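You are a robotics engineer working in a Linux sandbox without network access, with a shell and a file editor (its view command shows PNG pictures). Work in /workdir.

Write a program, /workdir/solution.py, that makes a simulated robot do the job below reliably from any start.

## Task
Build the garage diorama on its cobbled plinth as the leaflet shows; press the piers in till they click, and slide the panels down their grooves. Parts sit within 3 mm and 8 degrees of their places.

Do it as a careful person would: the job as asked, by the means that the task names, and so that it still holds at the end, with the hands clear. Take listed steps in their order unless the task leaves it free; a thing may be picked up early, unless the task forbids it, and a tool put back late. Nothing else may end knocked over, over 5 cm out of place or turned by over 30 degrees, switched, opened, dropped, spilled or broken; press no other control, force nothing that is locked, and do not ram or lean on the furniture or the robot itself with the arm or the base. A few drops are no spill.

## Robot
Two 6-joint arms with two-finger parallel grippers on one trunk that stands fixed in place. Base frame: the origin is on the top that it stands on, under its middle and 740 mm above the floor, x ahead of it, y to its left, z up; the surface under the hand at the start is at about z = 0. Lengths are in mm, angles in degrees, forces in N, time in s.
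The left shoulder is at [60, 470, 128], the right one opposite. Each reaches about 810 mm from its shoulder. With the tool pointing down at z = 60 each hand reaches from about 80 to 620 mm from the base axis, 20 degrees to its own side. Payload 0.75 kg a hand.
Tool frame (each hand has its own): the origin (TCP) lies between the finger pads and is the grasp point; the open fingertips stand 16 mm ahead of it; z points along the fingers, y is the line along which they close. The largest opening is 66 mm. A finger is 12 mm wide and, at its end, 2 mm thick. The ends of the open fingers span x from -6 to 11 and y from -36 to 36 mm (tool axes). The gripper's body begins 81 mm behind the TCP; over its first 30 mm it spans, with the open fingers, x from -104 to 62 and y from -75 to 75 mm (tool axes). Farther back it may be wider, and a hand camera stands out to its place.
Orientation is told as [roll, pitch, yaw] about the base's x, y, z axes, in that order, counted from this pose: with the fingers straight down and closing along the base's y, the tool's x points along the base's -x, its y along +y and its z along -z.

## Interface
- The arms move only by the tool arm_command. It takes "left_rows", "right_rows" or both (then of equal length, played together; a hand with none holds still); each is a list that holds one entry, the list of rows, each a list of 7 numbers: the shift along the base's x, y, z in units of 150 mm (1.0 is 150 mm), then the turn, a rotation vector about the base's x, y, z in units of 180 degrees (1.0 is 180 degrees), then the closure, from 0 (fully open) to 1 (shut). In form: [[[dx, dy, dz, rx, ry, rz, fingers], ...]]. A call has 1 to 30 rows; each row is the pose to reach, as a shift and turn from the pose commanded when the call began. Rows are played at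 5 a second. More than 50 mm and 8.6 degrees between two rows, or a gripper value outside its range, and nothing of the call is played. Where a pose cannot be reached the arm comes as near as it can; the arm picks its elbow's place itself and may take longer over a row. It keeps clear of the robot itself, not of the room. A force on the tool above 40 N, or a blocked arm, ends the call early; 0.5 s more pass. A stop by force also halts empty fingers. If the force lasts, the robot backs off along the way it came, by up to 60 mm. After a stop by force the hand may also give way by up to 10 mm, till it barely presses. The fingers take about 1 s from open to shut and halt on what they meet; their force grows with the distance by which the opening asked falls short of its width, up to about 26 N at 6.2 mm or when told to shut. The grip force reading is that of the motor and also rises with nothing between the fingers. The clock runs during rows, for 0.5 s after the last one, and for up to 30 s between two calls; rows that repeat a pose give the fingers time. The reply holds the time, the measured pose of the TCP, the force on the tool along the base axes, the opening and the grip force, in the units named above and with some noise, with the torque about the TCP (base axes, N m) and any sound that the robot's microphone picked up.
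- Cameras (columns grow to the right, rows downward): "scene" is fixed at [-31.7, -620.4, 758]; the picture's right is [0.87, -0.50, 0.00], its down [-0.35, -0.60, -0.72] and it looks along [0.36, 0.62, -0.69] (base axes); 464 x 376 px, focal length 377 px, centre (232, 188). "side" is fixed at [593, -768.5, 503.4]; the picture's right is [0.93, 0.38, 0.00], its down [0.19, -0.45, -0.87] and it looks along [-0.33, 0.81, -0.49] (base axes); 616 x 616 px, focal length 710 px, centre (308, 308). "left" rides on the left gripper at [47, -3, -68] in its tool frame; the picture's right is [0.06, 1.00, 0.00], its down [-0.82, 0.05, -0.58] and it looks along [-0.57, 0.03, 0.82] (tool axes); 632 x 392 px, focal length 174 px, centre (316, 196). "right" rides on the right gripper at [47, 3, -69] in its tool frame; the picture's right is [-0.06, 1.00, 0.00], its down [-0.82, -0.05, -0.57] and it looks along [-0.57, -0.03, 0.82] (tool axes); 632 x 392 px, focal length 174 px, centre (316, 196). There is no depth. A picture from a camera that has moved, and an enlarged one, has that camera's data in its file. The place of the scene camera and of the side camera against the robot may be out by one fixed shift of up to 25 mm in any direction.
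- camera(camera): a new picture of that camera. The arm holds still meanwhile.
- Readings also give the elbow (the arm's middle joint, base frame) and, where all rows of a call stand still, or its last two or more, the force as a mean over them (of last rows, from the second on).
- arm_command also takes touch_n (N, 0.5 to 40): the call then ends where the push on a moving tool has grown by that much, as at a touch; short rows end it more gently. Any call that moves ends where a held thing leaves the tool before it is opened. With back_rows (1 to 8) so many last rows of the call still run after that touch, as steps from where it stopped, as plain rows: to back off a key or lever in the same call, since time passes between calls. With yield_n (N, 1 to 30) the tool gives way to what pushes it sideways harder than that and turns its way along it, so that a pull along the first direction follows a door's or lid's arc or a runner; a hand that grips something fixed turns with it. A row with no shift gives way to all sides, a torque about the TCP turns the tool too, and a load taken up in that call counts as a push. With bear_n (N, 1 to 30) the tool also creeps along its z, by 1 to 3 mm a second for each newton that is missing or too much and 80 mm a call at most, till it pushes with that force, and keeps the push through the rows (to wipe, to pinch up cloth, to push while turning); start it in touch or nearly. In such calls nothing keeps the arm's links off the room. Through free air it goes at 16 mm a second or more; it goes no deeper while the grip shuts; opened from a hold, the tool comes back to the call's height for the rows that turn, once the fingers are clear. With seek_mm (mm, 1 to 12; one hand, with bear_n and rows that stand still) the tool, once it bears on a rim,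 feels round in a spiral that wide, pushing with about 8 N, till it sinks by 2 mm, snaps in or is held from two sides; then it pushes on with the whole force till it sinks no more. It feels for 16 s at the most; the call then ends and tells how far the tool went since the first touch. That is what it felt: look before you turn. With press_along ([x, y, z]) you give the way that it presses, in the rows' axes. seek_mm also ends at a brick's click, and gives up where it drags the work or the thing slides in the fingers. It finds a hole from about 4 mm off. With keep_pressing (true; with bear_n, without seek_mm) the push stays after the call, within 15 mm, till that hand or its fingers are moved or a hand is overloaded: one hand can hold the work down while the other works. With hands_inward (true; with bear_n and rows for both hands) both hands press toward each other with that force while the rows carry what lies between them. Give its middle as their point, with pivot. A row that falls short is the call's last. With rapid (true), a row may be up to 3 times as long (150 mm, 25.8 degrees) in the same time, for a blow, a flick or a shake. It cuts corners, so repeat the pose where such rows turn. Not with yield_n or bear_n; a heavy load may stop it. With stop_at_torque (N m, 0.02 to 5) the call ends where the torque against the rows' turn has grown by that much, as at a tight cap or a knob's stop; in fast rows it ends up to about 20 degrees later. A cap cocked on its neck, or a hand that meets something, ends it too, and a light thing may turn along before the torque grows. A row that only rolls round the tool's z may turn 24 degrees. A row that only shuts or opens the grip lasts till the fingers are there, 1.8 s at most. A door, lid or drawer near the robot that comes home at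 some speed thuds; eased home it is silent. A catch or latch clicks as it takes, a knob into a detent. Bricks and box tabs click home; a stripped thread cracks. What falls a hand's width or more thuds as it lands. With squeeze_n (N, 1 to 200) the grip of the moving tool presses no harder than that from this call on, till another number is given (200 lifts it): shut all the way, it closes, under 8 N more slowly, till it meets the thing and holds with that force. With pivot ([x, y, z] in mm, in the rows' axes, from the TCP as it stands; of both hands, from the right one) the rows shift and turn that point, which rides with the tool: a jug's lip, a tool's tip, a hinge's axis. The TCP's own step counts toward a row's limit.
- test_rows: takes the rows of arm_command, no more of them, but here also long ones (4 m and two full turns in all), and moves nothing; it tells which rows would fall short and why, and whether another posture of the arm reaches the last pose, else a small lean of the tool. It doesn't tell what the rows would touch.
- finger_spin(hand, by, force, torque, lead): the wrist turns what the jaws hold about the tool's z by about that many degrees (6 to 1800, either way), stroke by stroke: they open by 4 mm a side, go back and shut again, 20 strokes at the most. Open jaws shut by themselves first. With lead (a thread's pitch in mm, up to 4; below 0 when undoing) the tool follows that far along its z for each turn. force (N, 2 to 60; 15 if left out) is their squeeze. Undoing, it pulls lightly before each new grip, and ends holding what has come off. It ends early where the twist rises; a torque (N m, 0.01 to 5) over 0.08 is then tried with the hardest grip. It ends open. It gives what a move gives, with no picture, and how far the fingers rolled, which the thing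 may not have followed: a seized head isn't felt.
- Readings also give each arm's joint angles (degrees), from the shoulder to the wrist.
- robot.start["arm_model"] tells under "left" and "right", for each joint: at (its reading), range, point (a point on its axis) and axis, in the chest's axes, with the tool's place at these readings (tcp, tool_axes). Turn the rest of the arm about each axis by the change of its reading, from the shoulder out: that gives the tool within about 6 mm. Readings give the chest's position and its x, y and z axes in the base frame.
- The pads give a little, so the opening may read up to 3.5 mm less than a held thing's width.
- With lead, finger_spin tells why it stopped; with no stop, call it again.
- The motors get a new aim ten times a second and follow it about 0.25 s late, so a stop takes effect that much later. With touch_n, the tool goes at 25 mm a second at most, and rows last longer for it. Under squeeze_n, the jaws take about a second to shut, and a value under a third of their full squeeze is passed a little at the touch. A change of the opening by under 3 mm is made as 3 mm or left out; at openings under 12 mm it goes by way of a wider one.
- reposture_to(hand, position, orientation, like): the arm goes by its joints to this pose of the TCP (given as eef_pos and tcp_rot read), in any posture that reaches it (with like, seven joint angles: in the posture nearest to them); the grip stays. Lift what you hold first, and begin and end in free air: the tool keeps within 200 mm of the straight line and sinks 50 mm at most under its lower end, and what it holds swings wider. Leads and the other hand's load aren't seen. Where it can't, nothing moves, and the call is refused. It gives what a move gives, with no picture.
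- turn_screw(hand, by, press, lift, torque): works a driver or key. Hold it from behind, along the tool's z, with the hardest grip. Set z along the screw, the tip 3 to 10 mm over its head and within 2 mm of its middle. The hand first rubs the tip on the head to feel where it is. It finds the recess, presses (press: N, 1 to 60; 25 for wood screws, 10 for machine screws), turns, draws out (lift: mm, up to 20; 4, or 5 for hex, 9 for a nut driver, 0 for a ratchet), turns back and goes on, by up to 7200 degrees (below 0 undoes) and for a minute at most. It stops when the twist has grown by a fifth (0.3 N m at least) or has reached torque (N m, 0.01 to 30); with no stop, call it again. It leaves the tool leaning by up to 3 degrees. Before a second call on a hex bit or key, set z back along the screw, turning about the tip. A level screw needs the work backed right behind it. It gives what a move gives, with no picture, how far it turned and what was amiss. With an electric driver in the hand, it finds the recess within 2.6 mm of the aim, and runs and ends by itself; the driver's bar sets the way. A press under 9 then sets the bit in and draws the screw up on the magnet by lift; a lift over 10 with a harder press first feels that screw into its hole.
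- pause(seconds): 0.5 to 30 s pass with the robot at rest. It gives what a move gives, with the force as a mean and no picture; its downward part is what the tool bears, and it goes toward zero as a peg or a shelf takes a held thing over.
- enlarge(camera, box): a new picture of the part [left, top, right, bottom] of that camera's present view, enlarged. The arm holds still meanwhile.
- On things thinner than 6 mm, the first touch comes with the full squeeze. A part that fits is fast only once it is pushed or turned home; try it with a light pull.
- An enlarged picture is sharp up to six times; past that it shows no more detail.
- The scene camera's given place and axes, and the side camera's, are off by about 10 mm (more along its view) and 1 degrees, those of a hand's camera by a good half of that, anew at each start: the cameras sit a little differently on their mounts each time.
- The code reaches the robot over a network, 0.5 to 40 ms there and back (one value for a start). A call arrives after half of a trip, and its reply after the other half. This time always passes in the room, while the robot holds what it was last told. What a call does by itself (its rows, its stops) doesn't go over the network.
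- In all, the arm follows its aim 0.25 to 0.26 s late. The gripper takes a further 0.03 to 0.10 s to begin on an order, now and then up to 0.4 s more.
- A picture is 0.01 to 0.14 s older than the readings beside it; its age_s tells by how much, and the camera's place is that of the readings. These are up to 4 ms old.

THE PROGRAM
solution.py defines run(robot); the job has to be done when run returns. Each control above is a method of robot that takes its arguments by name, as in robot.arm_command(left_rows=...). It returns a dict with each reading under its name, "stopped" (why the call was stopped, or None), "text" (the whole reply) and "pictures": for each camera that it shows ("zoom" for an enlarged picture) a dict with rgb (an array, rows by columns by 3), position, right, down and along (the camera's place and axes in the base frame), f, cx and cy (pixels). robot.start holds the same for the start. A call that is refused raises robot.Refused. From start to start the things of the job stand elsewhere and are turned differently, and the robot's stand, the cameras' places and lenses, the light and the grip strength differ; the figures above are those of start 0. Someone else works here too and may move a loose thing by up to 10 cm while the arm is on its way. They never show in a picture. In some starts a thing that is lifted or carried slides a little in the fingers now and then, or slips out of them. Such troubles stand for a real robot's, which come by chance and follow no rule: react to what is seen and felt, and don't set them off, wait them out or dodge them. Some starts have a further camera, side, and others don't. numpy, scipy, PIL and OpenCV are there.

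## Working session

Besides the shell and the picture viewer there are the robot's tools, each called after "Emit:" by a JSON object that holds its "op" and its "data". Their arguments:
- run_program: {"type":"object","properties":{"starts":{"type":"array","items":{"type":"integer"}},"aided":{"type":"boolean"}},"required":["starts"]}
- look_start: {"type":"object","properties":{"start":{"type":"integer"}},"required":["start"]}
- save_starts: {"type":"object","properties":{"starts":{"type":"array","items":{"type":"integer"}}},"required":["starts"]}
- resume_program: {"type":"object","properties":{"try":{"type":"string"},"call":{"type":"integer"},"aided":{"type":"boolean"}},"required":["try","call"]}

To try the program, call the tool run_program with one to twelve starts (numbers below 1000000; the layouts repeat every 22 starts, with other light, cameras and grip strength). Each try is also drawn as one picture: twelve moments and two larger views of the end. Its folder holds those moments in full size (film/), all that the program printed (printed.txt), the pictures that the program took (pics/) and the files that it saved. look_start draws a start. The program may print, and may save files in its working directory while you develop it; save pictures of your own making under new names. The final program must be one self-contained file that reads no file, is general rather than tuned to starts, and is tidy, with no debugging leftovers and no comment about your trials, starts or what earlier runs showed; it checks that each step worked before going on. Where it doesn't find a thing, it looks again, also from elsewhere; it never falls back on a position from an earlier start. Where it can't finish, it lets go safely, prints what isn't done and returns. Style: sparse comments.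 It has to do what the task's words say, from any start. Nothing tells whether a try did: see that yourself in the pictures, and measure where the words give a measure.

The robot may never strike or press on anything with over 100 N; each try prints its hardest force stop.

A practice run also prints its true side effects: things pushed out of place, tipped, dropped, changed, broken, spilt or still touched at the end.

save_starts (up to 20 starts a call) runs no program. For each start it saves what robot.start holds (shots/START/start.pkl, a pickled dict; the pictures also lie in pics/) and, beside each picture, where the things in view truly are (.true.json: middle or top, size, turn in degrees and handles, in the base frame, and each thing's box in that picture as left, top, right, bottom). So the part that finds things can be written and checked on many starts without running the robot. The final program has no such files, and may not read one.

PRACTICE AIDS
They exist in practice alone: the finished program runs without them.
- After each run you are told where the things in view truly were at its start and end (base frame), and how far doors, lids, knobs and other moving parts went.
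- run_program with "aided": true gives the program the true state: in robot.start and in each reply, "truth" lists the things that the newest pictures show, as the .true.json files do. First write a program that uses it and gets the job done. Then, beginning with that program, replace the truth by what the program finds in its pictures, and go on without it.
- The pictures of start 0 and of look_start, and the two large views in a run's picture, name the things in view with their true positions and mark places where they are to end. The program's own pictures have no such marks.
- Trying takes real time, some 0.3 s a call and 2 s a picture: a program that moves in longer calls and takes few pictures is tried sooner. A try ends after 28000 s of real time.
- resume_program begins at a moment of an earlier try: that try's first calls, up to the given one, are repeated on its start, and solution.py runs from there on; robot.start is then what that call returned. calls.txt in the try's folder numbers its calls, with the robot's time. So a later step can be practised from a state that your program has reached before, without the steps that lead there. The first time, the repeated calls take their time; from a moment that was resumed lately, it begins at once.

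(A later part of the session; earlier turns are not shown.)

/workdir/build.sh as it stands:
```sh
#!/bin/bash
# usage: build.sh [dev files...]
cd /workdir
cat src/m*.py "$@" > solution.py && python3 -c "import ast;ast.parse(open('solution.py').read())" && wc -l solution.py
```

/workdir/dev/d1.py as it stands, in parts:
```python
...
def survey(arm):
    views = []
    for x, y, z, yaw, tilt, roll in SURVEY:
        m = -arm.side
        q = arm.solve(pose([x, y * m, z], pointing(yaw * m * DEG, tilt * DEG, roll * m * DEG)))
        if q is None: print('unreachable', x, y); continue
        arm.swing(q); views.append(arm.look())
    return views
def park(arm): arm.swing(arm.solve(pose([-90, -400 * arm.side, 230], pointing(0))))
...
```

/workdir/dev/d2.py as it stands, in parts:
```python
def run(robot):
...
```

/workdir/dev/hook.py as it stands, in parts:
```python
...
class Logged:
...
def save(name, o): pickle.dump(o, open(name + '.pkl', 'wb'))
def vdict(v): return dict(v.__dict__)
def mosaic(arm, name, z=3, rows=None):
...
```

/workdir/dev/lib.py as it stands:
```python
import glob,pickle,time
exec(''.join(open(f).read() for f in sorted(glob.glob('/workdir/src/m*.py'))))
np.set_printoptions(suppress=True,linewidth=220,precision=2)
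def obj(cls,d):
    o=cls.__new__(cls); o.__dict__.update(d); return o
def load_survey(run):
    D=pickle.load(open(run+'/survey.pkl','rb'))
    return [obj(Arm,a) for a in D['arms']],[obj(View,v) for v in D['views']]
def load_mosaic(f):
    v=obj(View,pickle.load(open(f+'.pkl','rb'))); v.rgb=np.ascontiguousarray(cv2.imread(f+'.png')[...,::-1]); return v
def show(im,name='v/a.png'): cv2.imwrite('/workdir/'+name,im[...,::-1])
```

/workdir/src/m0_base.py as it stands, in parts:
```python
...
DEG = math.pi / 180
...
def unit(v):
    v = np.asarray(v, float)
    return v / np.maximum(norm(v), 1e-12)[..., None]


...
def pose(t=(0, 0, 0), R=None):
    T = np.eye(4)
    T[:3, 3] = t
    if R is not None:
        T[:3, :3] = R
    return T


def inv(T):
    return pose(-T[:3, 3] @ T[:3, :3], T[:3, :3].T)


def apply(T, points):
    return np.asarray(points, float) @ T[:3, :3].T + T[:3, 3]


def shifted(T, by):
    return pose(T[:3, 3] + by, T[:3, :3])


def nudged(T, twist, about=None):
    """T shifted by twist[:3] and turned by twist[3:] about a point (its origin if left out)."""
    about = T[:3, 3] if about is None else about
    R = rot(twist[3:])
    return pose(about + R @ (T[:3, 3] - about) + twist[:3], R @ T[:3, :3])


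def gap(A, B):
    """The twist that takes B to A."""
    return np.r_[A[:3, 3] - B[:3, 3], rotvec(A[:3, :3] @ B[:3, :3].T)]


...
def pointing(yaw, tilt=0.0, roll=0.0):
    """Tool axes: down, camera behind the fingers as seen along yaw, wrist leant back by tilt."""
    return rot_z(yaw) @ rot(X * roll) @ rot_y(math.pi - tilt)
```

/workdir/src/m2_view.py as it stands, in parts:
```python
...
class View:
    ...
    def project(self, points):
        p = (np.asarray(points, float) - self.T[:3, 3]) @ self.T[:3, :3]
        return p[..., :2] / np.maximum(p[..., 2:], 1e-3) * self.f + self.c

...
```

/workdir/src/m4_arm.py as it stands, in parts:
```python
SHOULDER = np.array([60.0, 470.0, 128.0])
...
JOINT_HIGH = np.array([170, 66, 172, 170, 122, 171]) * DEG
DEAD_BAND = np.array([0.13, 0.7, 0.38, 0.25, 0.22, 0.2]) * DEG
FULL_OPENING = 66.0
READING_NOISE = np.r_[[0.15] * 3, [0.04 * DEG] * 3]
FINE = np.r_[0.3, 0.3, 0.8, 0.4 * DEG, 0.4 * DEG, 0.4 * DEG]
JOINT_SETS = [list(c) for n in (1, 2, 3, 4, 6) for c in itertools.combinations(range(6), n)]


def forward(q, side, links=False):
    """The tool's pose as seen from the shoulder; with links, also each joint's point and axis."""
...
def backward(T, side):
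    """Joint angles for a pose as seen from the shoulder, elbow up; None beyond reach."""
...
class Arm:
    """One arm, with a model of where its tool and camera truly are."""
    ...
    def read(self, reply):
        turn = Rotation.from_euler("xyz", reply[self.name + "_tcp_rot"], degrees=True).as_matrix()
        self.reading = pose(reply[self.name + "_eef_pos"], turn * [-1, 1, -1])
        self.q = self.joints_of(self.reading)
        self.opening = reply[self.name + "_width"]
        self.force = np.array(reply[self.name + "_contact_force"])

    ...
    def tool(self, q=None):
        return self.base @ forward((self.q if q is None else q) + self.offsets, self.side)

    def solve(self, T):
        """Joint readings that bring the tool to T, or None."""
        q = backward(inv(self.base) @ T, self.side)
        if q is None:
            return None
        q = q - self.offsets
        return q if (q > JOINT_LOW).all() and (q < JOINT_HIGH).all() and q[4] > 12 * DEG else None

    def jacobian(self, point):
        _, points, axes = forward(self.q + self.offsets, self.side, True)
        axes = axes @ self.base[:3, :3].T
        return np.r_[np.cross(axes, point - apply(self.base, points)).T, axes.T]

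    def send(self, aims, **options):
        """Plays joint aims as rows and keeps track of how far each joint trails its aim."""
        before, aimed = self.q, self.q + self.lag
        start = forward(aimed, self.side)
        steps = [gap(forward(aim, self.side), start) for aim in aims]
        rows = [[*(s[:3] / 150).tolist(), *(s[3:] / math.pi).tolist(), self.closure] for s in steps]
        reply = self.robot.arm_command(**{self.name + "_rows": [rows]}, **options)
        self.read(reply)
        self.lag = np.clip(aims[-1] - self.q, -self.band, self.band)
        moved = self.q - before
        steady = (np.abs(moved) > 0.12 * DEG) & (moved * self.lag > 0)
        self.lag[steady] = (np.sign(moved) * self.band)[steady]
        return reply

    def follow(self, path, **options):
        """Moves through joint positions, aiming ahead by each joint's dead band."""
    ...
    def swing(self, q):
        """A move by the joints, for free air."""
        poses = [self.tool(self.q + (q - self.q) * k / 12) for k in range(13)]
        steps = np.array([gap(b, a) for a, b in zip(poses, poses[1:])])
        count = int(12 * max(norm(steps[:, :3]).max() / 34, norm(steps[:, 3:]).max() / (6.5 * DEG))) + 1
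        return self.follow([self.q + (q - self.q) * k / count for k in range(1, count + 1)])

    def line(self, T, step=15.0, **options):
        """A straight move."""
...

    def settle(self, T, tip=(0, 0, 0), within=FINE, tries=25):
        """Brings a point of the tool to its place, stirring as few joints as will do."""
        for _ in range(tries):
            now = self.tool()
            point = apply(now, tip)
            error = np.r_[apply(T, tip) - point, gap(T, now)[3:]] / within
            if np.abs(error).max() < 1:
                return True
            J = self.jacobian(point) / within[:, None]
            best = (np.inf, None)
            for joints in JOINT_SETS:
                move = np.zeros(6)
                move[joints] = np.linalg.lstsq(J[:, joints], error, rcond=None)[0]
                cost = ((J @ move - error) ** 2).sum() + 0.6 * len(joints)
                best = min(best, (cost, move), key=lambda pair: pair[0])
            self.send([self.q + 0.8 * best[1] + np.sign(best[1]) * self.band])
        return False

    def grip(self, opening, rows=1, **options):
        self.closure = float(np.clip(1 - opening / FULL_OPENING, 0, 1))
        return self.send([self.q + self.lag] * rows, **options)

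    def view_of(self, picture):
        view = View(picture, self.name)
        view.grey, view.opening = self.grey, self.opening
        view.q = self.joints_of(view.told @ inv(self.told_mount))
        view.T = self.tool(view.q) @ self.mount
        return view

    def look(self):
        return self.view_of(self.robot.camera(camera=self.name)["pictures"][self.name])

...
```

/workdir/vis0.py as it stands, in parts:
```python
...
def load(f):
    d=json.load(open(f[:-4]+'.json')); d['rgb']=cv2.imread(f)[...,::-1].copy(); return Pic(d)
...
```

Emit:
{"op": "run_program", "data": {"starts": [2,9]}}

```text
start 2: the program ran to its end; ended at 451 s after 472 calls; force stops 0; side effects: none; picture: runs/011_start2/film.png
truly, at the start (base frame, mm): long window panel middle [475.0, 370.0, 39.0], turned -90.0 degrees; garage door panel middle [400.0, 370.0, 39.0], turned -90.0 degrees; short window panel middle [475.0, 243.0, 39.0], turned -90.0 degrees; short window panel middle [400.0, 243.0, 39.0], turned -90.0 degrees; low yard panel middle [315.0, 370.0, 23.0], turned -90.0 degrees; low yard panel middle [315.0, 250.0, 23.0], turned -90.0 degrees; slate roof middle [440.0, -290.0, 28.0], turned -90.0 degrees; brick chimney middle [444.0, -387.0, 22.0], turned -87.0 degrees; petrol dispenser middle [325.0, -275.0, 36.0], turned -90.0 degrees; street lantern post middle [325.0, -345.0, 58.0], turned -90.0 degrees; blue oil drum middle [210.0, -357.0, 18.0], turned 131.0 degrees; blue oil drum middle [283.0, -187.0, 18.0], turned -85.0 degrees; tall brick pier middle [243.0, 155.0, 43.0], turned -90.0 degrees; tall brick pier middle [243.0, 99.0, 43.0], turned -90.0 degrees; tall brick pier middle [243.0, 43.0, 43.0], turned -90.0 degrees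; tall brick pier middle [243.0, -13.0, 43.0], turned -90.0 degrees
truly, at the end (base frame, mm): long window panel middle [475.0, 370.0, 39.0], turned -90.0 degrees; garage door panel middle [400.0, 370.0, 39.0], turned -90.0 degrees; short window panel middle [475.0, 243.0, 39.0], turned -90.0 degrees; short window panel middle [400.0, 243.0, 39.0], turned -90.0 degrees; low yard panel middle [315.0, 370.0, 23.0], turned -90.0 degrees; low yard panel middle [315.0, 250.0, 23.0], turned -90.0 degrees; slate roof middle [440.0, -290.0, 28.0], turned -90.0 degrees; brick chimney middle [444.0, -387.0, 22.0], turned -87.0 degrees; petrol dispenser middle [325.0, -275.0, 36.0], turned -90.0 degrees; street lantern post middle [325.0, -345.0, 58.0], turned -90.0 degrees; blue oil drum middle [210.0, -357.0, 18.0], turned 131.0 degrees; blue oil drum middle [283.0, -187.0, 18.0], turned -85.0 degrees; tall brick pier middle [243.0, 155.0, 43.0], turned -90.0 degrees; tall brick pier middle [243.0, 99.0, 43.0], turned -90.0 degrees; tall brick pier middle [243.0, 43.0, 43.0], turned -90.0 degrees; tall brick pier middle [243.0, -13.0, 43.0], turned -90.0 degrees
n [ 0.38  1.1   0.09  0.11 -0.07 -0.01]
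left (110, 40, 130) coarse [-0.81 -1.06 -1.17 -0.01  0.4   0.28] True 12 [-0.02  0.04  0.38] down [-1.84  1.23 -2.74  0.18  0.39  0.04]
left (110, 40, 130) coarse [-2.02  0.99 -4.88  0.6   0.5   0.08] True 12 [-0.16 -0.01 -0.51] down [ 0.48  2.51 -1.76  0.41  0.13  0.45]
left (20, 50, 130) coarse [-0.6   0.26  0.73 -0.25 -0.18  0.5 ] True 2 [-0.09  0.22 -0.67] down [-0.39  0.77 -2.67  0.11  0.11 -0.16]
left (20, 50, 130) coarse [-0.48  1.5  -0.45  0.25  0.04  0.18] True 5 [0.04 0.22 0.64] down [-1.03 -0.51  0.19 -0.15  0.03 -0.09]
left (20, 50, 130) coarse [ 0.3  -0.03 -0.01  0.06 -0.06  0.19] True 0 [ 0.3  -0.03 -0.01] down [-0.59  0.32 -0.79  0.04  0.03 -0.06]
left (20, 50, 130) coarse [-0.24  0.29  0.03  0.14  0.04  0.36] True 0 [-0.24  0.29  0.03] down [ 0.59 -0.7   3.22 -0.17 -0.18  0.07]
right (60, -100, 130) coarse [-1.08  0.81  1.03  0.6  -0.02  0.09] True 17 [-0.09  0.29  0.19] down [ 0.7   0.32  1.56 -0.1  -0.13  0.11]
right (60, -100, 130) coarse [ 0.96 -0.21 -1.29 -0.28 -0.04 -0.14] False 25 [-0.81  1.5   0.1 ] down [ 1.65  0.29  1.79  0.22 -0.43 -0.28]
right (60, -100, 130) coarse [-0.66 -0.04 -1.96 -0.09  0.16  0.25] True 7 [-0.16  0.14  0.25] down [ 0.62 -0.53  0.01 -0.1  -0.03 -0.17]
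right (60, -100, 130) coarse [-1.89 -0.52 -3.28 -0.22  0.38  0.06] False 25 [-1.17  2.02  0.96] down [ 0.23  2.95  0.53  0.7  -0.01  0.13]
right (110, -40, 130) coarse [-0.49  0.64 -5.51 -0.06  0.27  0.1 ] False 25 [-0.16 -0.22 -0.86] down [-0.42  0.25 -0.03 -0.04 -0.02  0.39]
right (110, -40, 130) coarse [ 0.49 -1.09  4.17  0.06 -0.47  0.05] True 6 [-0.1   0.24 -0.58] down [-0.35  0.2   0.08  0.16 -0.08  0.14]
right (110, -40, 130) coarse [ 0.34  1.4  -0.52  0.04 -0.17 -0.16] True 4 [-0.12  0.01 -0.19] down [-0.55  0.74  2.31  0.26  0.01  0.29]
right (110, -40, 130) coarse [-0.6  -1.6  -3.48 -0.44  0.54  0.12] False 25 [-1.23 -0.65 -0.1 ] down [-0.05  0.12 -2.44  0.07  0.   -0.14]
right (20, -50, 130) coarse [-0.72 -0.47 -0.27  0.18  0.4  -0.21] False 25 [-1.01  0.43 -0.68] down [ 0.66 -0.33 -0.24 -0.1  -0.01  0.05]
right (20, -50, 130) coarse [ 0.97  0.7   0.59 -0.02 -0.   -0.02] False 25 [ 0.75 -0.75 -0.13] down [-0.95 -0.82 -0.08 -0.03  0.2  -0.36]
right (20, -50, 130) coarse [-0.03  0.81  1.52  0.09  0.09 -0.04] False 25 [ 0.85 -1.13 -1.61] down [-1.36 -0.76 -3.19 -0.42  0.19 -0.1 ]
right (20, -50, 130) coarse [ 0.97 -0.19  1.68  0.06 -0.09 -0.34] True 4 [ 0.08 -0.04 -0.6 ] down [-0.64 -1.65 -2.19 -0.33  0.19  0.12]

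start 9: the program ran to its end; ended at 517 s after 560 calls; force stops 0; side effects: none; picture: runs/011_start9/film.png
truly, at the start (base frame, mm): long window panel middle [475.0, 370.0, 39.0], turned -90.0 degrees; garage door panel middle [400.0, 370.0, 39.0], turned -90.0 degrees; short window panel middle [475.0, 243.0, 39.0], turned -90.0 degrees; short window panel middle [400.0, 243.0, 39.0], turned -90.0 degrees; low yard panel middle [315.0, 370.0, 23.0], turned -90.0 degrees; low yard panel middle [315.0, 250.0, 23.0], turned -90.0 degrees; slate roof middle [458.0, -369.0, 28.0], turned -84.0 degrees; brick chimney middle [337.0, -376.0, 22.0], turned -32.0 degrees; petrol dispenser middle [325.0, -275.0, 36.0], turned -90.0 degrees; street lantern post middle [325.0, -345.0, 58.0], turned -90.0 degrees; blue oil drum middle [282.0, -231.0, 18.0], turned -64.0 degrees; blue oil drum middle [293.0, -285.0, 18.0], turned 99.0 degrees; tall brick pier middle [243.0, 155.0, 43.0], turned -90.0 degrees; tall brick pier middle [243.0, 99.0, 43.0], turned -90.0 degrees; tall brick pier middle [243.0, 43.0, 43.0], turned -90.0 degrees; tall brick pier middle [243.0, -13.0, 43.0], turned -90.0 degrees
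truly, at the end (base frame, mm): long window panel middle [475.0, 370.0, 39.0], turned -90.0 degrees; garage door panel middle [400.0, 370.0, 39.0], turned -90.0 degrees; short window panel middle [475.0, 243.0, 39.0], turned -90.0 degrees; short window panel middle [400.0, 243.0, 39.0], turned -90.0 degrees; low yard panel middle [315.0, 370.0, 23.0], turned -90.0 degrees; low yard panel middle [315.0, 250.0, 23.0], turned -90.0 degrees; slate roof middle [458.0, -369.0, 28.0], turned -84.0 degrees; brick chimney middle [337.0, -376.0, 22.0], turned -32.0 degrees; petrol dispenser middle [325.0, -275.0, 36.0], turned -90.0 degrees; street lantern post middle [325.0, -345.0, 58.0], turned -90.0 degrees; blue oil drum middle [282.0, -231.0, 18.0], turned -64.0 degrees; blue oil drum middle [293.0, -285.0, 18.0], turned 99.0 degrees; tall brick pier middle [243.0, 155.0, 43.0], turned -90.0 degrees; tall brick pier middle [243.0, 99.0, 43.0], turned -90.0 degrees; tall brick pier middle [243.0, 43.0, 43.0], turned -90.0 degrees; tall brick pier middle [243.0, -13.0, 43.0], turned -90.0 degrees
wn [-2.22  0.53 -0.83  0.23  0.29 -0.06]
left (110, 40, 130) coarse [-0.65 -1.94  0.98 -0.31  0.28 -0.21] False 25 [ 0.69  0.22 -0.94] down [ 0.55 -0.86  0.77 -0.22 -0.11  0.26]
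left (110, 40, 130) coarse [ 0.39  0.05 -0.81  0.24  0.03  0.18] False 25 [0.9  0.22 1.52] down [-0.24  0.01 -1.84 -0.06  0.1   0.36]
left (20, 50, 130) coarse [ 1.21  1.7   3.46 -0.18 -0.32  0.07] True 14 [-0.05 -0.28 -0.22] down [-0.34  0.01 -0.15  0.1   0.09  0.03]
left (20, 50, 130) coarse [ 0.21  0.63 -0.31  0.17  0.1  -0.13] False 25 [-0.91  0.27 -1.56] down [-0.22 -0.93  0.37  0.04  0.2   0.25]
left (20, 50, 130) coarse [-0.07  1.52  1.29 -0.12 -0.11 -0.16] True 11 [ 0.09  0.09 -0.6 ] down [ 0.47 -1.86  2.65 -0.45 -0.32  0.23]
left (20, 50, 130) coarse [-1.12  0.89 -1.46  0.08  0.19  0.17] True 12 [-0.23  0.23  0.19] down [ 0.45 -0.94 -0.85 -0.3  -0.22  0.03]
right (60, -100, 130) coarse [ 0.45 -0.35 -1.88 -0.15  0.28 -0.09] True 6 [-0.04  0.14 -0.49] down [ 1.22  1.27 -1.09  0.36 -0.15  0.18]
right (60, -100, 130) coarse [ 1.07  1.51  1.42  0.25 -0.24 -0.5 ] False 25 [ 0.81  0.15 -0.15] down [ 1.95 -1.56  2.07 -0.29 -0.27  0.08]
right (60, -100, 130) coarse [-0.73  0.6  -1.97  0.05  0.28 -0.21] False 25 [1.   0.46 1.02] down [-0.42 -0.78 -1.66 -0.1   0.14  0.31]
right (60, -100, 130) coarse [ 0.23 -0.23  1.36 -0.11  0.02 -0.18] False 25 [-1.33 -0.38 -2.21] down [ 0.08  0.67  1.31  0.12 -0.01  0.11]
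right (110, -40, 130) coarse [ 0.34  0.01 -4.6  -0.1  -0.18 -0.14] True 2 [0.28 0.09 0.43] down [-0.24 -0.2  -2.62  0.13  0.28 -0.03]
right (110, -40, 130) coarse [-3.32  0.34  0.71  0.12  0.33  0.07] True 6 [ 0.03 -0.19 -0.05] down [-0.48 -1.03 -6.94 -0.28  0.25 -0.23]
right (110, -40, 130) coarse [-1.66 -0.25 -6.48 -0.19  0.35 -0.11] False 25 [-0.03  0.14 -2.44] down [ 0.88 -0.76 -3.9  -0.2  -0.03 -0.27]
right (110, -40, 130) coarse [ 1.37  0.58 -1.29  0.14 -0.17 -0.44] True 14 [-0.11  0.02  0.72] down [ 0.32 -1.69 -2.01 -0.23  0.11 -0.31]
right (20, -50, 130) coarse [-0.47 -0.15  1.14  0.07 -0.25  0.07] False 25 [ 0.69  0.51 -0.96] down [ 1.35 -0.57  1.01 -0.   -0.26  0.11]
right (20, -50, 130) coarse [-0.68 -1.64 -1.6  -0.56  0.2  -0.23] True 16 [-0.22  0.23 -0.53] down [ 0.46 -0.58 -1.33 -0.14 -0.13 -0.05]
right (20, -50, 130) coarse [ 2.1  -0.58  0.97  0.26 -0.36 -0.23] False 25 [-0.65 -1.41 -2.41] down [-0.28  0.72 -2.88  0.1   0.13  0.18]
right (20, -50, 130) coarse [-0.71 -0.16  0.04 -0.01  0.01 -0.28] False 25 [1.45 0.38 2.99] down [ 0.3  -1.09 -2.71 -0.34  0.08  0.21]
```

```bash
cd /workdir && cat > dev/t_srv.py <<'E'
exec(open('dev/lib.py').read())
import sys
def trace(run,name):
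    L=pickle.load(open(run+'/log.pkl','rb')); side=1 if name=='right' else -1; S=SHOULDER*[1,-side,1]
    st=pickle.load(open('shots/%s/start.pkl'%run.split('start')[1],'rb'))
    rd=lambda r:pose(np.array(r[name+'_eef_pos'])-S,Rotation.from_euler('xyz',r[name+'_tcp_rot'],degrees=True).as_matrix()*[-1,1,-1])
    C=rd(st); C[:3,:3]=np.diag([-1.,1,-1]); out=[]
    for e in L:
        if e['name']=='arm_command' and name+'_rows' in e['args']:
            rows=e['args'][name+'_rows'][0]; r=np.array(rows[-1]); C=nudged(C,np.r_[r[:3]*150,r[3:6]*np.pi])
            out.append((e['n'],len(rows),backward(C,side),backward(rd(e['reply']),side),C,rd(e['reply']),e['reply']))
    return out
if __name__=='__main__':
    o=trace('runs/011_start9','right'); i0=int(sys.argv[1])
    for a,b in zip(o[i0:i0+int(sys.argv[2])],o[i0+1:]):
        print(b[0],b[1],'dcmd',(b[2]-a[2])/DEG,'dq',(b[3]-a[3])/DEG,'lag',(b[2]-b[3])/DEG)
E
python3 dev/t_srv.py 28 45
```

```text
313 3 dcmd [-0.12 -2.05  6.48  0.47 -5.62  0.6 ] dq [-0.09 -0.49  5.92  0.31 -5.41  0.67] lag [-0.05 -1.64  0.87 -0.18 -1.45  0.59]
314 1 dcmd [-0.03 -0.08  0.35 -0.24  0.22 -0.43] dq [-0.11 -0.18  0.54  0.1  -0.03 -0.18] lag [ 0.03 -1.54  0.68 -0.52 -1.2   0.35]
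315 1 dcmd [ 0.2   0.68 -0.34  0.11 -0.32 -0.31] dq [-0.02  0.   -0.01  0.   -0.03 -0.32] lag [ 0.24 -0.87  0.34 -0.41 -1.48  0.36]
316 1 dcmd [ 0.04  0.01 -0.01 -0.    0.23  0.2 ] dq [ 0.04 -0.04  0.06 -0.08 -0.08  0.04] lag [ 0.25 -0.82  0.27 -0.34 -1.17  0.52]
317 1 dcmd [ 0.04 -0.04  0.06 -0.08 -0.08  0.04] dq [0. 0. 0. 0. 0. 0.] lag [ 0.29 -0.86  0.33 -0.42 -1.26  0.56]
318 1 dcmd [ 0.04  0.   -0.    0.   -0.   -0.  ] dq [ 0.    0.    0.02 -0.   -0.02  0.  ] lag [ 0.33 -0.86  0.31 -0.42 -1.24  0.56]
319 1 dcmd [ 0.04 -0.    0.02 -0.   -0.02  0.  ] dq [-0.03 -0.02  0.    0.07 -0.07 -0.03] lag [ 0.4  -0.85  0.32 -0.48 -1.19  0.58]
320 1 dcmd [ 0.04 -0.02  0.45  0.07 -0.06 -0.03] dq [ 0.01  0.04  0.03  0.   -0.09 -0.19] lag [ 0.44 -0.91  0.75 -0.42 -1.17  0.74]
321 1 dcmd [ 0.03  0.04 -0.38  0.01  0.24 -0.19] dq [ 0.   -0.06  0.1   0.01  0.1  -0.  ] lag [ 0.47 -0.8   0.26 -0.42 -1.02  0.56]
322 1 dcmd [ 0.03 -0.05 -0.32  0.01 -0.23 -0.  ] dq [ 0.28  0.05 -0.61 -0.09  0.21 -0.07] lag [ 0.23 -0.91  0.56 -0.32 -1.46  0.62]
323 1 dcmd [-0.17  0.8   0.48 -0.08  0.21 -0.07] dq [-0.06 -0.11  0.6   0.02 -0.21 -0.03] lag [ 0.12  0.    0.44 -0.42 -1.05  0.58]
324 1 dcmd [-0.11 -0.67 -0.41  0.01 -0.21 -0.02] dq [ 0.03  0.16 -0.11 -0.07  0.01 -0.07] lag [-0.02 -0.83  0.14 -0.34 -1.27  0.63]
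325 1 dcmd [-0.1   0.16 -0.11 -0.08  0.02  0.41] dq [-0.08 -0.02  0.08 -0.   -0.05  0.02] lag [-0.03 -0.64 -0.04 -0.42 -1.2   1.01]
326 1 dcmd [-0.04 -0.02  0.08 -0.01 -0.05  0.26] dq [-0.01 -0.02  0.   -0.02 -0.04  0.69] lag [-0.06 -0.64  0.03 -0.41 -1.21  0.58]
327 1 dcmd [-0.03 -0.02  0.   -0.01  0.22 -0.3 ] dq [-0.12  0.04 -0.41  0.    0.36 -0.16] lag [ 0.03 -0.71  0.44 -0.42 -1.34  0.44]
328 1 dcmd [ 0.24  0.8   0.09 -0.    0.09  0.2 ] dq [-0.01  0.11  0.12 -0.06 -0.01 -0.01] lag [ 0.28 -0.01  0.41 -0.37 -1.24  0.64]
329 1 dcmd [ 0.1  -0.65 -0.41 -0.06 -0.01 -0.01] dq [ 0.03  0.08 -0.15 -0.    0.07  0.02] lag [ 0.35 -0.75  0.15 -0.43 -1.32  0.62]
330 1 dcmd [ 0.08  0.09 -0.15 -0.    0.07  0.02] dq [ 0.04 -0.04  0.06 -0.08 -0.08  0.04] lag [ 0.4  -0.62 -0.06 -0.35 -1.17  0.6 ]
331 1 dcmd [ 0.08 -0.04  0.06 -0.08  0.19  0.04] dq [ 0.19 -0.03  0.07  0.06 -0.09  0.2 ] lag [ 0.29 -0.63 -0.08 -0.49 -0.89  0.43]
332 1 dcmd [-0.36 -0.04  0.07  0.07  0.07 -0.35] dq [-0.    0.01 -0.03  0.01  0.16 -0.11] lag [-0.07 -0.68  0.03 -0.43 -0.97  0.2 ]
333 1 dcmd [-0.1   0.01 -0.03  0.02 -0.23 -0.26] dq [ 0.04  0.04 -0.26 -0.07  0.1  -0.48] lag [-0.22 -0.71  0.26 -0.34 -1.3   0.42]
334 1 dcmd [-0.1   0.04  0.22 -0.07  0.1  -0.02] dq [-0.26 -0.02  0.01  0.06 -0.21 -0.05] lag [-0.06 -0.66  0.47 -0.47 -0.98  0.44]
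335 1 dcmd [-0.03 -0.77  0.25  0.48 -0.2  -0.04] dq [-0.05  0.03  0.14  0.22 -0.1   0.08] lag [-0.04 -1.46  0.59 -0.2  -1.09  0.32]
336 1 dcmd [ 0.12  0.68 -0.36 -0.25  0.34  0.07] dq [-0.01 -0.01  0.    0.01  0.14 -0.12] lag [ 0.09 -0.76  0.23 -0.46 -0.89  0.51]
337 1 dcmd [ 0.04 -0.01  0.    0.01  0.12 -0.12] dq [ 0.    0.    0.04 -0.   -0.04  0.  ] lag [ 0.13 -0.78  0.19 -0.45 -0.73  0.39]
338 1 dcmd [ 0.04 -0.    0.04 -0.    0.12  0.  ] dq [0. 0. 0. 0. 0. 0.] lag [ 0.18 -0.78  0.23 -0.45 -0.61  0.39]
339 3 dcmd [ 0.09 -0.77  1.29 -0.33 -1.18  0.4 ] dq [ 0.02 -0.01  0.36 -0.49 -0.24  0.03] lag [ 0.25 -1.54  1.16 -0.29 -1.54  0.76]
340 3 dcmd [ 0.59  2.96 -7.94  0.46  6.04  0.58] dq [ 0.56  1.46 -6.65  0.04  5.2   0.45] lag [ 0.28 -0.04 -0.13  0.13 -0.71  0.89]
341 3 dcmd [-0.14 -1.78  5.85  0.35 -5.19  0.2 ] dq [-0.02 -0.18  5.11  0.6  -4.82  0.39] lag [ 0.16 -1.64  0.6  -0.11 -1.07  0.7 ]
342 1 dcmd [-0.01 -0.15 -0.4  -0.67  0.22 -0.  ] dq [-0.   -0.02 -0.11 -0.06  0.19 -0.13] lag [ 0.15 -1.77  0.31 -0.71 -1.04  0.82]
343 1 dcmd [-0.01 -0.1  -0.11 -0.11 -0.08 -0.13] dq [ 0.04 -0.48 -0.08 -0.34 -0.12  0.  ] lag [ 0.11 -1.39  0.28 -0.48 -1.    0.69]
344 1 dcmd [0.03 1.6  0.49 0.61 0.2  0.01] dq [-0.09 -0.05  0.39  0.38 -0.02 -0.06] lag [ 0.24  0.26  0.38 -0.26 -0.78  0.76]
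345 1 dcmd [-0.09  0.29 -0.93 -0.28 -0.02 -0.06] dq [-0.01  0.67 -0.64 -0.18  0.35  0.06] lag [ 0.15 -0.12  0.09 -0.35 -1.15  0.64]
346 1 dcmd [ 0.18 -1.41 -0.17  0.24  0.25  0.06] dq [ 0.08  0.02 -0.26 -0.01  0.11  0.06] lag [ 0.25 -1.55  0.18 -0.09 -1.01  0.63]
347 1 dcmd [-0.1   0.66  0.27 -0.01  0.1   0.07] dq [-0.01  0.02 -0.    0.16  0.26 -0.02] lag [ 0.16 -0.9   0.45 -0.26 -1.17  0.72]
348 1 dcmd [-0.02  0.02 -0.38 -0.21 -0.1  -0.02] dq [ 0.02 -0.05  0.07 -0.08 -0.09  0.02] lag [ 0.13 -0.83 -0.01 -0.4  -1.19  0.68]
349 1 dcmd [ 0.02 -0.05  0.07 -0.1  -0.08  0.02] dq [0. 0. 0. 0. 0. 0.] lag [ 0.15 -0.88  0.06 -0.49 -1.26  0.7 ]
350 1 dcmd [-0.   -0.    0.   -0.1  -0.08 -0.  ] dq [-0.04 -0.04 -0.47  0.03  0.01  0.04] lag [ 0.19 -0.84  0.53 -0.62 -1.35  0.66]
351 1 dcmd [-0.04 -0.05  0.49 -0.06 -0.18  0.04] dq [ 0.01  0.09  0.22  0.01 -0.18 -0.06] lag [ 0.13 -0.97  0.8  -0.69 -1.35  0.76]
352 1 dcmd [ 0.01  0.08  0.24 -0.08  0.22 -0.07] dq [-0.01 -0.08  0.61 -0.32 -0.15  0.  ] lag [ 0.16 -0.81  0.43 -0.45 -0.98  0.69]
353 1 dcmd [-0.01 -0.06 -0.9   0.69 -0.15  0.02] dq [ 0.02  0.07 -0.22  0.56  0.11  0.04] lag [ 0.12 -0.94 -0.24 -0.32 -1.25  0.66]
354 1 dcmd [ 0.02 -0.68  0.34 -0.43  0.13  0.03] dq [-0.01 -0.05  0.08 -0.08 -0.09 -0.01] lag [ 0.16 -1.57  0.02 -0.67 -1.02  0.71]
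355 1 dcmd [-0.01 -0.06  0.08 -0.22 -0.1  -0.01] dq [ 0.01 -0.24  0.05 -0.33 -0.35  0.  ] lag [ 0.14 -1.38  0.05 -0.56 -0.77  0.69]
356 1 dcmd [ 0.    0.67  0.74  0.25 -0.23  0.01] dq [-0.02  0.03  0.11  0.01 -0.   -0.02] lag [ 0.17 -0.75  0.68 -0.32 -0.99  0.72]
357 1 dcmd [ 0.14  0.04 -0.39  0.01  0.4  -0.02] dq [ 0.   -0.08  0.22 -0.   -0.14  0.02] lag [ 0.31 -0.63  0.07 -0.31 -0.45  0.68]
```

```bash
cd /workdir && cat > dev/t_srv2.py <<'E'
exec(open('dev/t_srv.py').read().split("if __name__")[0])
def table(run,name):
    side=1 if name=='right' else -1; o=trace(run,name); R=[]
    for n,k,c,q,C,T,r in o:
        _,P,A=forward(q,side,True); J=np.r_[np.cross(A,T[:3,3]-P).T,A.T]
        R.append(np.r_[n,k,c,q,-J.T@np.r_[np.array(r[name+'_contact_force'])/1000,r[name+'_ft_torque']]])
    return np.array(R)
if __name__=='__main__':
  for run in ('runs/011_start2','runs/011_start9'):
    for name in ('left','right'):
        R=table(run,name)[16:-1]; lag=(R[:,2:8]-R[:,8:14])/DEG; tau=R[:,14:]; dq=np.diff(R[:,8:14],axis=0,prepend=R[:1,8:14])/DEG
        print(run,name,'corr',np.array([np.corrcoef(lag[:,j],tau[:,j])[0,1] for j in range(6)]),'slope',np.array([np.polyfit(lag[:,j],tau[:,j],1)[0] for j in range(6)]))
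        for sg in (1,-1):
            print('   moved',sg,'tau',np.array([np.median(tau[sg*dq[:,j]>.25,j]) for j in range(6)]),'sd',np.array([np.std(tau[sg*dq[:,j]>.25,j]) for j in range(6)]),'lag',np.array([np.median(lag[sg*dq[:,j]>.25,j]) for j in range(6)]),'sd',np.array([np.std(lag[sg*dq[:,j]>.25,j]) for j in range(6)]))
  R=table('runs/011_start9','right')[28:62]
  for a,b in zip(R,R[1:]): print(int(b[0]),'dcmd',(b[2:8]-a[2:8])/DEG,'dq',(b[8:14]-a[8:14])/DEG,'tau',b[14:])
E
python3 dev/t_srv2.py
```

```text
runs/011_start2 left corr [ 0.18  0.32  0.54  0.12 -0.08  0.17] slope [ 0.59  0.72  4.04  0.11 -0.6   0.02]
   moved 1 tau [ 0.18 -1.18  2.28  0.04  0.19  0.01] sd [0.17 1.31 1.52 0.14 1.65 0.02] lag [ 0.12 -0.22  0.05  0.15 -0.42  0.12] sd [0.12 0.17 0.26 0.14 0.23 0.2 ]
   moved -1 tau [-0.3   0.24 -2.09 -0.02  1.12 -0.01] sd [0.37 1.22 1.87 0.13 1.72 0.02] lag [-0.2  -1.97 -0.23 -0.07 -0.55 -0.06] sd [0.09 0.49 0.28 0.12 0.22 0.17]
runs/011_start2 right corr [ 0.2  -0.03  0.32  0.39  0.   -0.04] slope [ 0.85 -0.09  1.8   0.28  0.02 -0.  ]
   moved 1 tau [ 0.26 -2.32  3.59  0.06 -1.4   0.02] sd [0.28 0.73 2.16 0.12 1.99 0.02] lag [ 0.16 -0.88  1.29  0.22 -1.26  0.18] sd [0.14 0.36 0.52 0.18 0.41 0.27]
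   moved -1 tau [-0.19  1.26 -2.63 -0.09  2.61 -0.01] sd [0.41 1.49 2.24 0.11 1.96 0.03] lag [-0.06 -2.48  1.    0.07 -1.3  -0.1 ] sd [0.07 0.46 0.56 0.14 0.41 0.23]
runs/011_start9 left corr [ 0.09  0.29  0.39  0.25 -0.11 -0.12] slope [ 0.4   0.62  1.85  0.21 -0.55 -0.01]
   moved 1 tau [ 0.2  -1.29  2.3   0.03 -0.85  0.01] sd [0.4  1.14 1.51 0.13 1.63 0.03] lag [ 0.04 -0.43  1.09  0.04 -1.2   0.04] sd [0.11 0.32 0.46 0.14 0.4  0.27]
   moved -1 tau [-0.32  0.37 -2.35 -0.04  1.49 -0.01] sd [0.5  1.43 1.85 0.18 1.44 0.02] lag [-0.09 -2.    0.87 -0.06 -1.27 -0.07] sd [0.18 0.62 0.51 0.17 0.3  0.33]
runs/011_start9 right corr [ 0.14 -0.06  0.12  0.17  0.05  0.26] slope [ 0.35 -0.15  0.59  0.08  0.26  0.03]
   moved 1 tau [ 0.54 -1.63  3.11  0.06 -1.52  0.02] sd [0.39 0.58 2.16 0.12 1.89 0.03] lag [ 0.15 -0.16  0.29  0.1  -1.07  0.52] sd [0.11 0.4  0.57 0.23 0.47 0.25]
   moved -1 tau [-0.33  0.96 -2.58 -0.06  2.66 -0.01] sd [0.54 0.91 1.96 0.12 2.09 0.02] lag [-0.06 -1.45  0.31 -0.01 -0.87  0.26] sd [0.08 0.46 0.62 0.26 0.48 0.22]
313 dcmd [-0.12 -2.05  6.48  0.47 -5.62  0.6 ] dq [-0.09 -0.49  5.92  0.31 -5.41  0.67] tau [-0.8   1.16  4.76 -0.01  3.91 -0.03]
314 dcmd [-0.03 -0.08  0.35 -0.24  0.22 -0.43] dq [-0.11 -0.18  0.54  0.1  -0.03 -0.18] tau [-0.73  0.68  3.54 -0.19  3.1   0.  ]
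315 dcmd [ 0.2   0.68 -0.34  0.11 -0.32 -0.31] dq [-0.02  0.   -0.01  0.   -0.03 -0.32] tau [ 0.25  0.82  2.41  0.14  1.77 -0.03]
316 dcmd [ 0.04  0.01 -0.01 -0.    0.23  0.2 ] dq [ 0.04 -0.04  0.06 -0.08 -0.08  0.04] tau [ 0.04 -0.55  0.82 -0.06  0.97 -0.03]
317 dcmd [ 0.04 -0.04  0.06 -0.08 -0.08  0.04] dq [0. 0. 0. 0. 0. 0.] tau [ 0.1  -0.37  0.98 -0.03  1.07 -0.02]
318 dcmd [ 0.04  0.   -0.    0.   -0.   -0.  ] dq [ 0.    0.    0.02 -0.   -0.02  0.  ] tau [ 0.06 -0.96 -0.24 -0.1   0.24  0.01]
319 dcmd [ 0.04 -0.    0.02 -0.   -0.02  0.  ] dq [-0.03 -0.02  0.    0.07 -0.07 -0.03] tau [0.12 0.16 1.31 0.   1.04 0.01]
320 dcmd [ 0.04 -0.02  0.45  0.07 -0.06 -0.03] dq [ 0.01  0.04  0.03  0.   -0.09 -0.19] tau [-0.04  0.28  1.23  0.07  1.1  -0.04]
321 dcmd [ 0.03  0.04 -0.38  0.01  0.24 -0.19] dq [ 0.   -0.06  0.1   0.01  0.1  -0.  ] tau [-0.05 -0.83 -1.37 -0.09 -0.74 -0.02]
322 dcmd [ 0.03 -0.05 -0.32  0.01 -0.23 -0.  ] dq [ 0.28  0.05 -0.61 -0.09  0.21 -0.07] tau [ 0.56 -1.25 -0.98  0.05 -0.29  0.02]
323 dcmd [-0.17  0.8   0.48 -0.08  0.21 -0.07] dq [-0.06 -0.11  0.6   0.02 -0.21 -0.03] tau [-0.3   1.66  1.59 -0.06  0.48 -0.02]
324 dcmd [-0.11 -0.67 -0.41  0.01 -0.21 -0.02] dq [ 0.03  0.16 -0.11 -0.07  0.01 -0.07] tau [-0.33  0.12  1.19 -0.13  0.95  0.02]
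325 dcmd [-0.1   0.16 -0.11 -0.08  0.02  0.41] dq [-0.08 -0.02  0.08 -0.   -0.05  0.02] tau [-0.07 -1.91 -2.22 -0.22 -1.17  0.03]
326 dcmd [-0.04 -0.02  0.08 -0.01 -0.05  0.26] dq [-0.01 -0.02  0.   -0.02 -0.04  0.69] tau [ 0.62 -2.08 -2.78 -0.04 -1.64 -0.02]
327 dcmd [-0.03 -0.02  0.   -0.01  0.22 -0.3 ] dq [-0.12  0.04 -0.41  0.    0.36 -0.16] tau [ 0.01 -1.84 -2.77 -0.14 -1.55  0.01]
328 dcmd [ 0.24  0.8   0.09 -0.    0.09  0.2 ] dq [-0.01  0.11  0.12 -0.06 -0.01 -0.01] tau [ 0.55 -0.84 -2.82 -0.02 -2.16  0.03]
329 dcmd [ 0.1  -0.65 -0.41 -0.06 -0.01 -0.01] dq [ 0.03  0.08 -0.15 -0.    0.07  0.02] tau [-0.06 -2.   -2.69 -0.27 -1.59 -0.01]
330 dcmd [ 0.08  0.09 -0.15 -0.    0.07  0.02] dq [ 0.04 -0.04  0.06 -0.08 -0.08  0.04] tau [-0.24 -1.76 -2.46 -0.25 -1.47  0.03]
331 dcmd [ 0.08 -0.04  0.06 -0.08  0.19  0.04] dq [ 0.19 -0.03  0.07  0.06 -0.09  0.2 ] tau [ 0.16 -2.02 -2.47 -0.16 -1.27  0.01]
332 dcmd [-0.36 -0.04  0.07  0.07  0.07 -0.35] dq [-0.    0.01 -0.03  0.01  0.16 -0.11] tau [ 0.1  -2.06 -2.42 -0.11 -1.1  -0.02]
333 dcmd [-0.1   0.01 -0.03  0.02 -0.23 -0.26] dq [ 0.04  0.04 -0.26 -0.07  0.1  -0.48] tau [-1.04 -0.99 -1.33 -0.51 -0.92 -0.04]
334 dcmd [-0.1   0.04  0.22 -0.07  0.1  -0.02] dq [-0.26 -0.02  0.01  0.06 -0.21 -0.05] tau [ 0.47 -0.9  -1.24  0.11 -0.61  0.05]
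335 dcmd [-0.03 -0.77  0.25  0.48 -0.2  -0.04] dq [-0.05  0.03  0.14  0.22 -0.1   0.08] tau [-0.46  0.63  3.68  0.1   3.21 -0.01]
336 dcmd [ 0.12  0.68 -0.36 -0.25  0.34  0.07] dq [-0.01 -0.01  0.    0.01  0.14 -0.12] tau [-0.45 -0.31  0.82 -0.13  0.97 -0.04]
337 dcmd [ 0.04 -0.01  0.    0.01  0.12 -0.12] dq [ 0.    0.    0.04 -0.   -0.04  0.  ] tau [-0.51  0.97  2.96 -0.05  2.28 -0.03]
338 dcmd [ 0.04 -0.    0.04 -0.    0.12  0.  ] dq [0. 0. 0. 0. 0. 0.] tau [-0.05  0.07  0.59  0.08  0.63  0.04]
339 dcmd [ 0.09 -0.77  1.29 -0.33 -1.18  0.4 ] dq [ 0.02 -0.01  0.36 -0.49 -0.24  0.03] tau [0.09 1.01 3.57 0.13 2.81 0.  ]
340 dcmd [ 0.59  2.96 -7.94  0.46  6.04  0.58] dq [ 0.56  1.46 -6.65  0.04  5.2   0.45] tau [ 0.51 -1.43 -3.73  0.07 -3.01  0.02]
341 dcmd [-0.14 -1.78  5.85  0.35 -5.19  0.2 ] dq [-0.02 -0.18  5.11  0.6  -4.82  0.39] tau [-0.6   0.5   4.24  0.09  3.82  0.01]
342 dcmd [-0.01 -0.15 -0.4  -0.67  0.22 -0.  ] dq [-0.   -0.02 -0.11 -0.06  0.19 -0.13] tau [-0.37 -2.6  -1.08 -0.33  0.54 -0.01]
343 dcmd [-0.01 -0.1  -0.11 -0.11 -0.08 -0.13] dq [ 0.04 -0.48 -0.08 -0.34 -0.12  0.  ] tau [-0.58  0.9   4.32 -0.12  3.7  -0.01]
344 dcmd [0.03 1.6  0.49 0.61 0.2  0.01] dq [-0.09 -0.05  0.39  0.38 -0.02 -0.06] tau [-0.15  1.51  1.06  0.09  0.19 -0.02]
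345 dcmd [-0.09  0.29 -0.93 -0.28 -0.02 -0.06] dq [-0.01  0.67 -0.64 -0.18  0.35  0.06] tau [ 0.38 -1.06 -3.59 -0.13 -3.05  0.01]
```

```bash
cd /workdir && python3 - <<'E'
s=open('src/m4_arm.py').read()
a=s.index('        self.lag = np.clip(aims[-1]'); b=s.index('        return reply\n\n    def follow')
s=s[:a]+'''        self.lag = np.clip(aims[-1] - self.q, -self.band - SHAKE, self.band + SHAKE)
        moved = self.q - before
        far = np.abs(moved) > 4 * SHAKE
        self.lag[far] = (np.sign(moved) * self.band)[far]
'''+s[b:]
a=s.index('    def settle'); b=s.index('    def grip')
s=s[:a]+'''    def settle(self, T, tip=(0, 0, 0), within=FINE, tries=25):
        """Corrects the aim until a point of the tool stands at its place."""
        for attempt in range(tries):
            now = self.tool()
            point = apply(now, tip)
            error = np.r_[apply(T, tip) - point, gap(T, now)[3:]]
            if (np.abs(error) < within).all():
                return True
            J = self.jacobian(point) / within[:, None]
            move = np.linalg.solve(J, error / within)
            lag = self.lag + move * (0.7 if attempt < 3 else 0.45)
            # The shoulder's wide dead band is crossed in one step, or else left at its middle.
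            rest = np.linalg.lstsq(np.delete(J, 1, 1), error / within, rcond=None)
            if rest[1].sum() > 0.6:
                lag[1] = np.sign(move[1]) * max(lag[1] * np.sign(move[1]), 0.75 * self.band[1] + 0.5 * abs(move[1]))
            else:
                lag = self.lag + np.insert(rest[0], 1, 0) * (0.7 if attempt < 3 else 0.45)
                lag[1] = np.clip(lag[1], -0.4 * self.band[1], 0.4 * self.band[1])
            self.send([self.q + lag])
        return False

'''+s[b:]
s=s.replace("FINE = np.r_[0.3, 0.3, 0.8, 0.4 * DEG, 0.4 * DEG, 0.4 * DEG]","FINE = np.r_[0.5, 0.5, 1.5, 0.6 * DEG, 0.6 * DEG, 0.4 * DEG]\nSHAKE = np.array([0.2, 0.3, 0.6, 0.2, 0.4, 0.25]) * DEG")
s=s.replace("JOINT_SETS = [list(c) for n in (1, 2, 3, 4, 6) for c in itertools.combinations(range(6), n)]\n","")
s=s.replace("np.array([0.13, 0.7, 0.38, 0.25, 0.22, 0.2])","np.array([0.12, 0.65, 0.2, 0.15, 0.12, 0.15])")
open('src/m4_arm.py','w').write(s)
E
cat > dev/embed.py <<'E'
import sys,pickle,base64
D=pickle.load(open(sys.argv[1]+'/survey.pkl','rb'))
arms=[{k:a[k].tolist() for k in('base','offsets','mount','told_mount','grey')} for a in D['arms']]
open('/workdir/dev/_state.py','w').write('\nSTATE = %r\n'%arms+'''
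def restore(robot):
    arms = []
    for n, d in zip(('left', 'right'), STATE):
        robot.start.setdefault('pictures', {}).setdefault(n, dict(rgb=np.zeros((4, 4, 3), np.uint8), f=1, cx=1, cy=1, right=X, down=Y, along=Z, position=X))
        a = Arm(robot, n); a.__dict__.update({k: np.array(v) for k, v in d.items()}); arms.append(a)
    return arms
''')
E
python3 dev/embed.py runs/011_start2; sed -n 60,64p runs/011_start2/calls.txt | cut -c1-150
cat > dev/util.py <<'E'
def P(x, y, z, yaw=0, tilt=0, roll=0): return pose([x, y, z], pointing(yaw * DEG, tilt * DEG, roll * DEG))
def go(a, T):
    q = a.solve(T)
    if q is None: print('unreachable', a.name, T[:3, 3]); return False
    a.swing(q); return True
def cam_pose(a, point, yaw, tilt, dist, up=20):
    R = pointing(yaw * DEG, tilt * DEG) @ a.mount[:3, :3]
    return pose(np.array(point) - dist * R @ unit([0, -math.tan(up * DEG), 1]), R) @ inv(a.mount)
def zoom_at(a, point, z, name=None, **extra):
    v = a.look(); uv = v.project(np.array(point, float)); w = np.array([632, 392]) / z
    lt = np.clip(uv - w / 2, 0, v.size - w)
    v = a.view_of(a.robot.enlarge(camera=a.name, box=[*lt.tolist(), *(lt + w).tolist()])['pictures']['zoom'])
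    if name:
        d = vdict(v); d['tool'] = a.tool(v.q); d.update(extra); cv2.imwrite(name + '.png', d.pop('rgb')[..., ::-1]); save(name, d)
    return v
def settle(a, T, tip=(0, 0, 0), **k):
    n = a.robot.n; ok = a.settle(T, tip, **k); SET.append((a.robot.n - n) * (1 if ok else -1))
SET = []
def pick(a, T, opening=40, lift=70, squeeze=200):
    a.closure = 1 - opening / 66; go(a, shifted(T, 70 * Z)); a.line(shifted(T, 25 * Z)); a.line(T, step=10); settle(a, T)
    a.grip(0, squeeze_n=squeeze); G = a.tool(); w = a.opening; a.line(shifted(T, 15 * Z), step=5); a.line(shifted(T, lift * Z))
    return G, w
E
cat > dev/d3.py <<'E'
def run(robot):
    robot = Logged(robot); L, R = restore(robot); k = [0]
    def shot(a, T, z=3):
        if go(a, shifted(T, Z * max(0, 140 - T[2, 3]))):
            a.line(T); mosaic(a, 'g%02d' % k[0], z, z - 1); a.line(shifted(T, Z * max(1, 140 - T[2, 3])))
        k[0] += 1
    try:
        for T in (P(50, 80, 60, -90), P(60, 40, 60, -45, 10), P(30, 110, 60, -20), P(-85, 110, 105, 0), P(-160, 110, 85, 0, 40), P(20, 215, 105, 0, 10), P(90, 150, 105, 90, 0)): shot(L, T)
        park(L)
        for T in (P(50, -60, 60, 90), P(60, -30, 60, 45, 10), P(30, -80, 60, 20), P(-40, -110, 55, 0, 30), P(90, -290, 90, 90), P(100, -290, 90, 0), P(60, -290, 85, -140, 10), P(-90, -330, 130, 0, 30), P(20, -150, 60, -90, 0)): shot(R, T)
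        park(R)
        for name, a, b, T, drop, h in (('pier', L, R, P(-112, 140, 77, -90), (-190, 300), 72), ('door', L, R, P(45, 355, 73, -90), (-200, 400), 68), ('window', L, R, P(45, 228, 73, -90), (-120, 480), 68), ('yard', L, R, P(-40, 235, 43, -90), (-20, 480), 38),
                                       ('pump', R, L, P(-30, -290, 50, 0), (-200, -200), 45), ('lantern', R, L, P(-30, -360, 80, 0), (-200, -260), 75), ('chimney', R, L, P(89, -402, 28, 3), (-200, -320), 23), ('drum', R, L, P(-72, -202, 28, 0), (-120, -250), 23)):
            G, w = pick(a, T, lift=120); print(name, w, G[:3, 3] - T[:3, 3]); m = -a.side
            mosaic(a, name + '_own', 3)
            for i, H in enumerate((P(-40, 20 * m, 230, 0), P(-40, 20 * m, 230, -80 * m), P(-40, 40 * m, 200, -90 * m, 70))):
                if not go(a, H): continue
                c = apply(H, [0, 0, h * (.6 if i < 2 else .9)])
                if go(b, cam_pose(b, c, 90 * m, 40, 145, 12)):
                    for z in (3, 6): zoom_at(b, apply(a.tool(), [0, 0, h * (.5 if z == 3 else .9)]), z, '%s_%d_%d' % (name, i, z), holder=a.tool(), grasp=G)
                    if name == 'pier':
                        mosaic(b, 'hand_%d' % i, 2)
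                go(b, P(-60, -230 * m, 230, 90 * m, 20))
            go(a, P(-40, 60 * m, 230, 0)); go(a, P(*drop, 170)); a.line(P(*drop, h + 4)); a.grip(40); a.line(P(*drop, 190)); park(a)
            if name == 'yard': park(b)
        print(SET)
    finally: save('log', robot.log)
E
./build.sh dev/hook.py dev/d1.py dev/_state.py dev/util.py dev/d3.py
```

```text
60 103.2 s arm_command
61 103.2 s camera
62 109.0 s arm_command
63 112.5 s arm_command
64 113.4 s arm_command
622 solution.py
```

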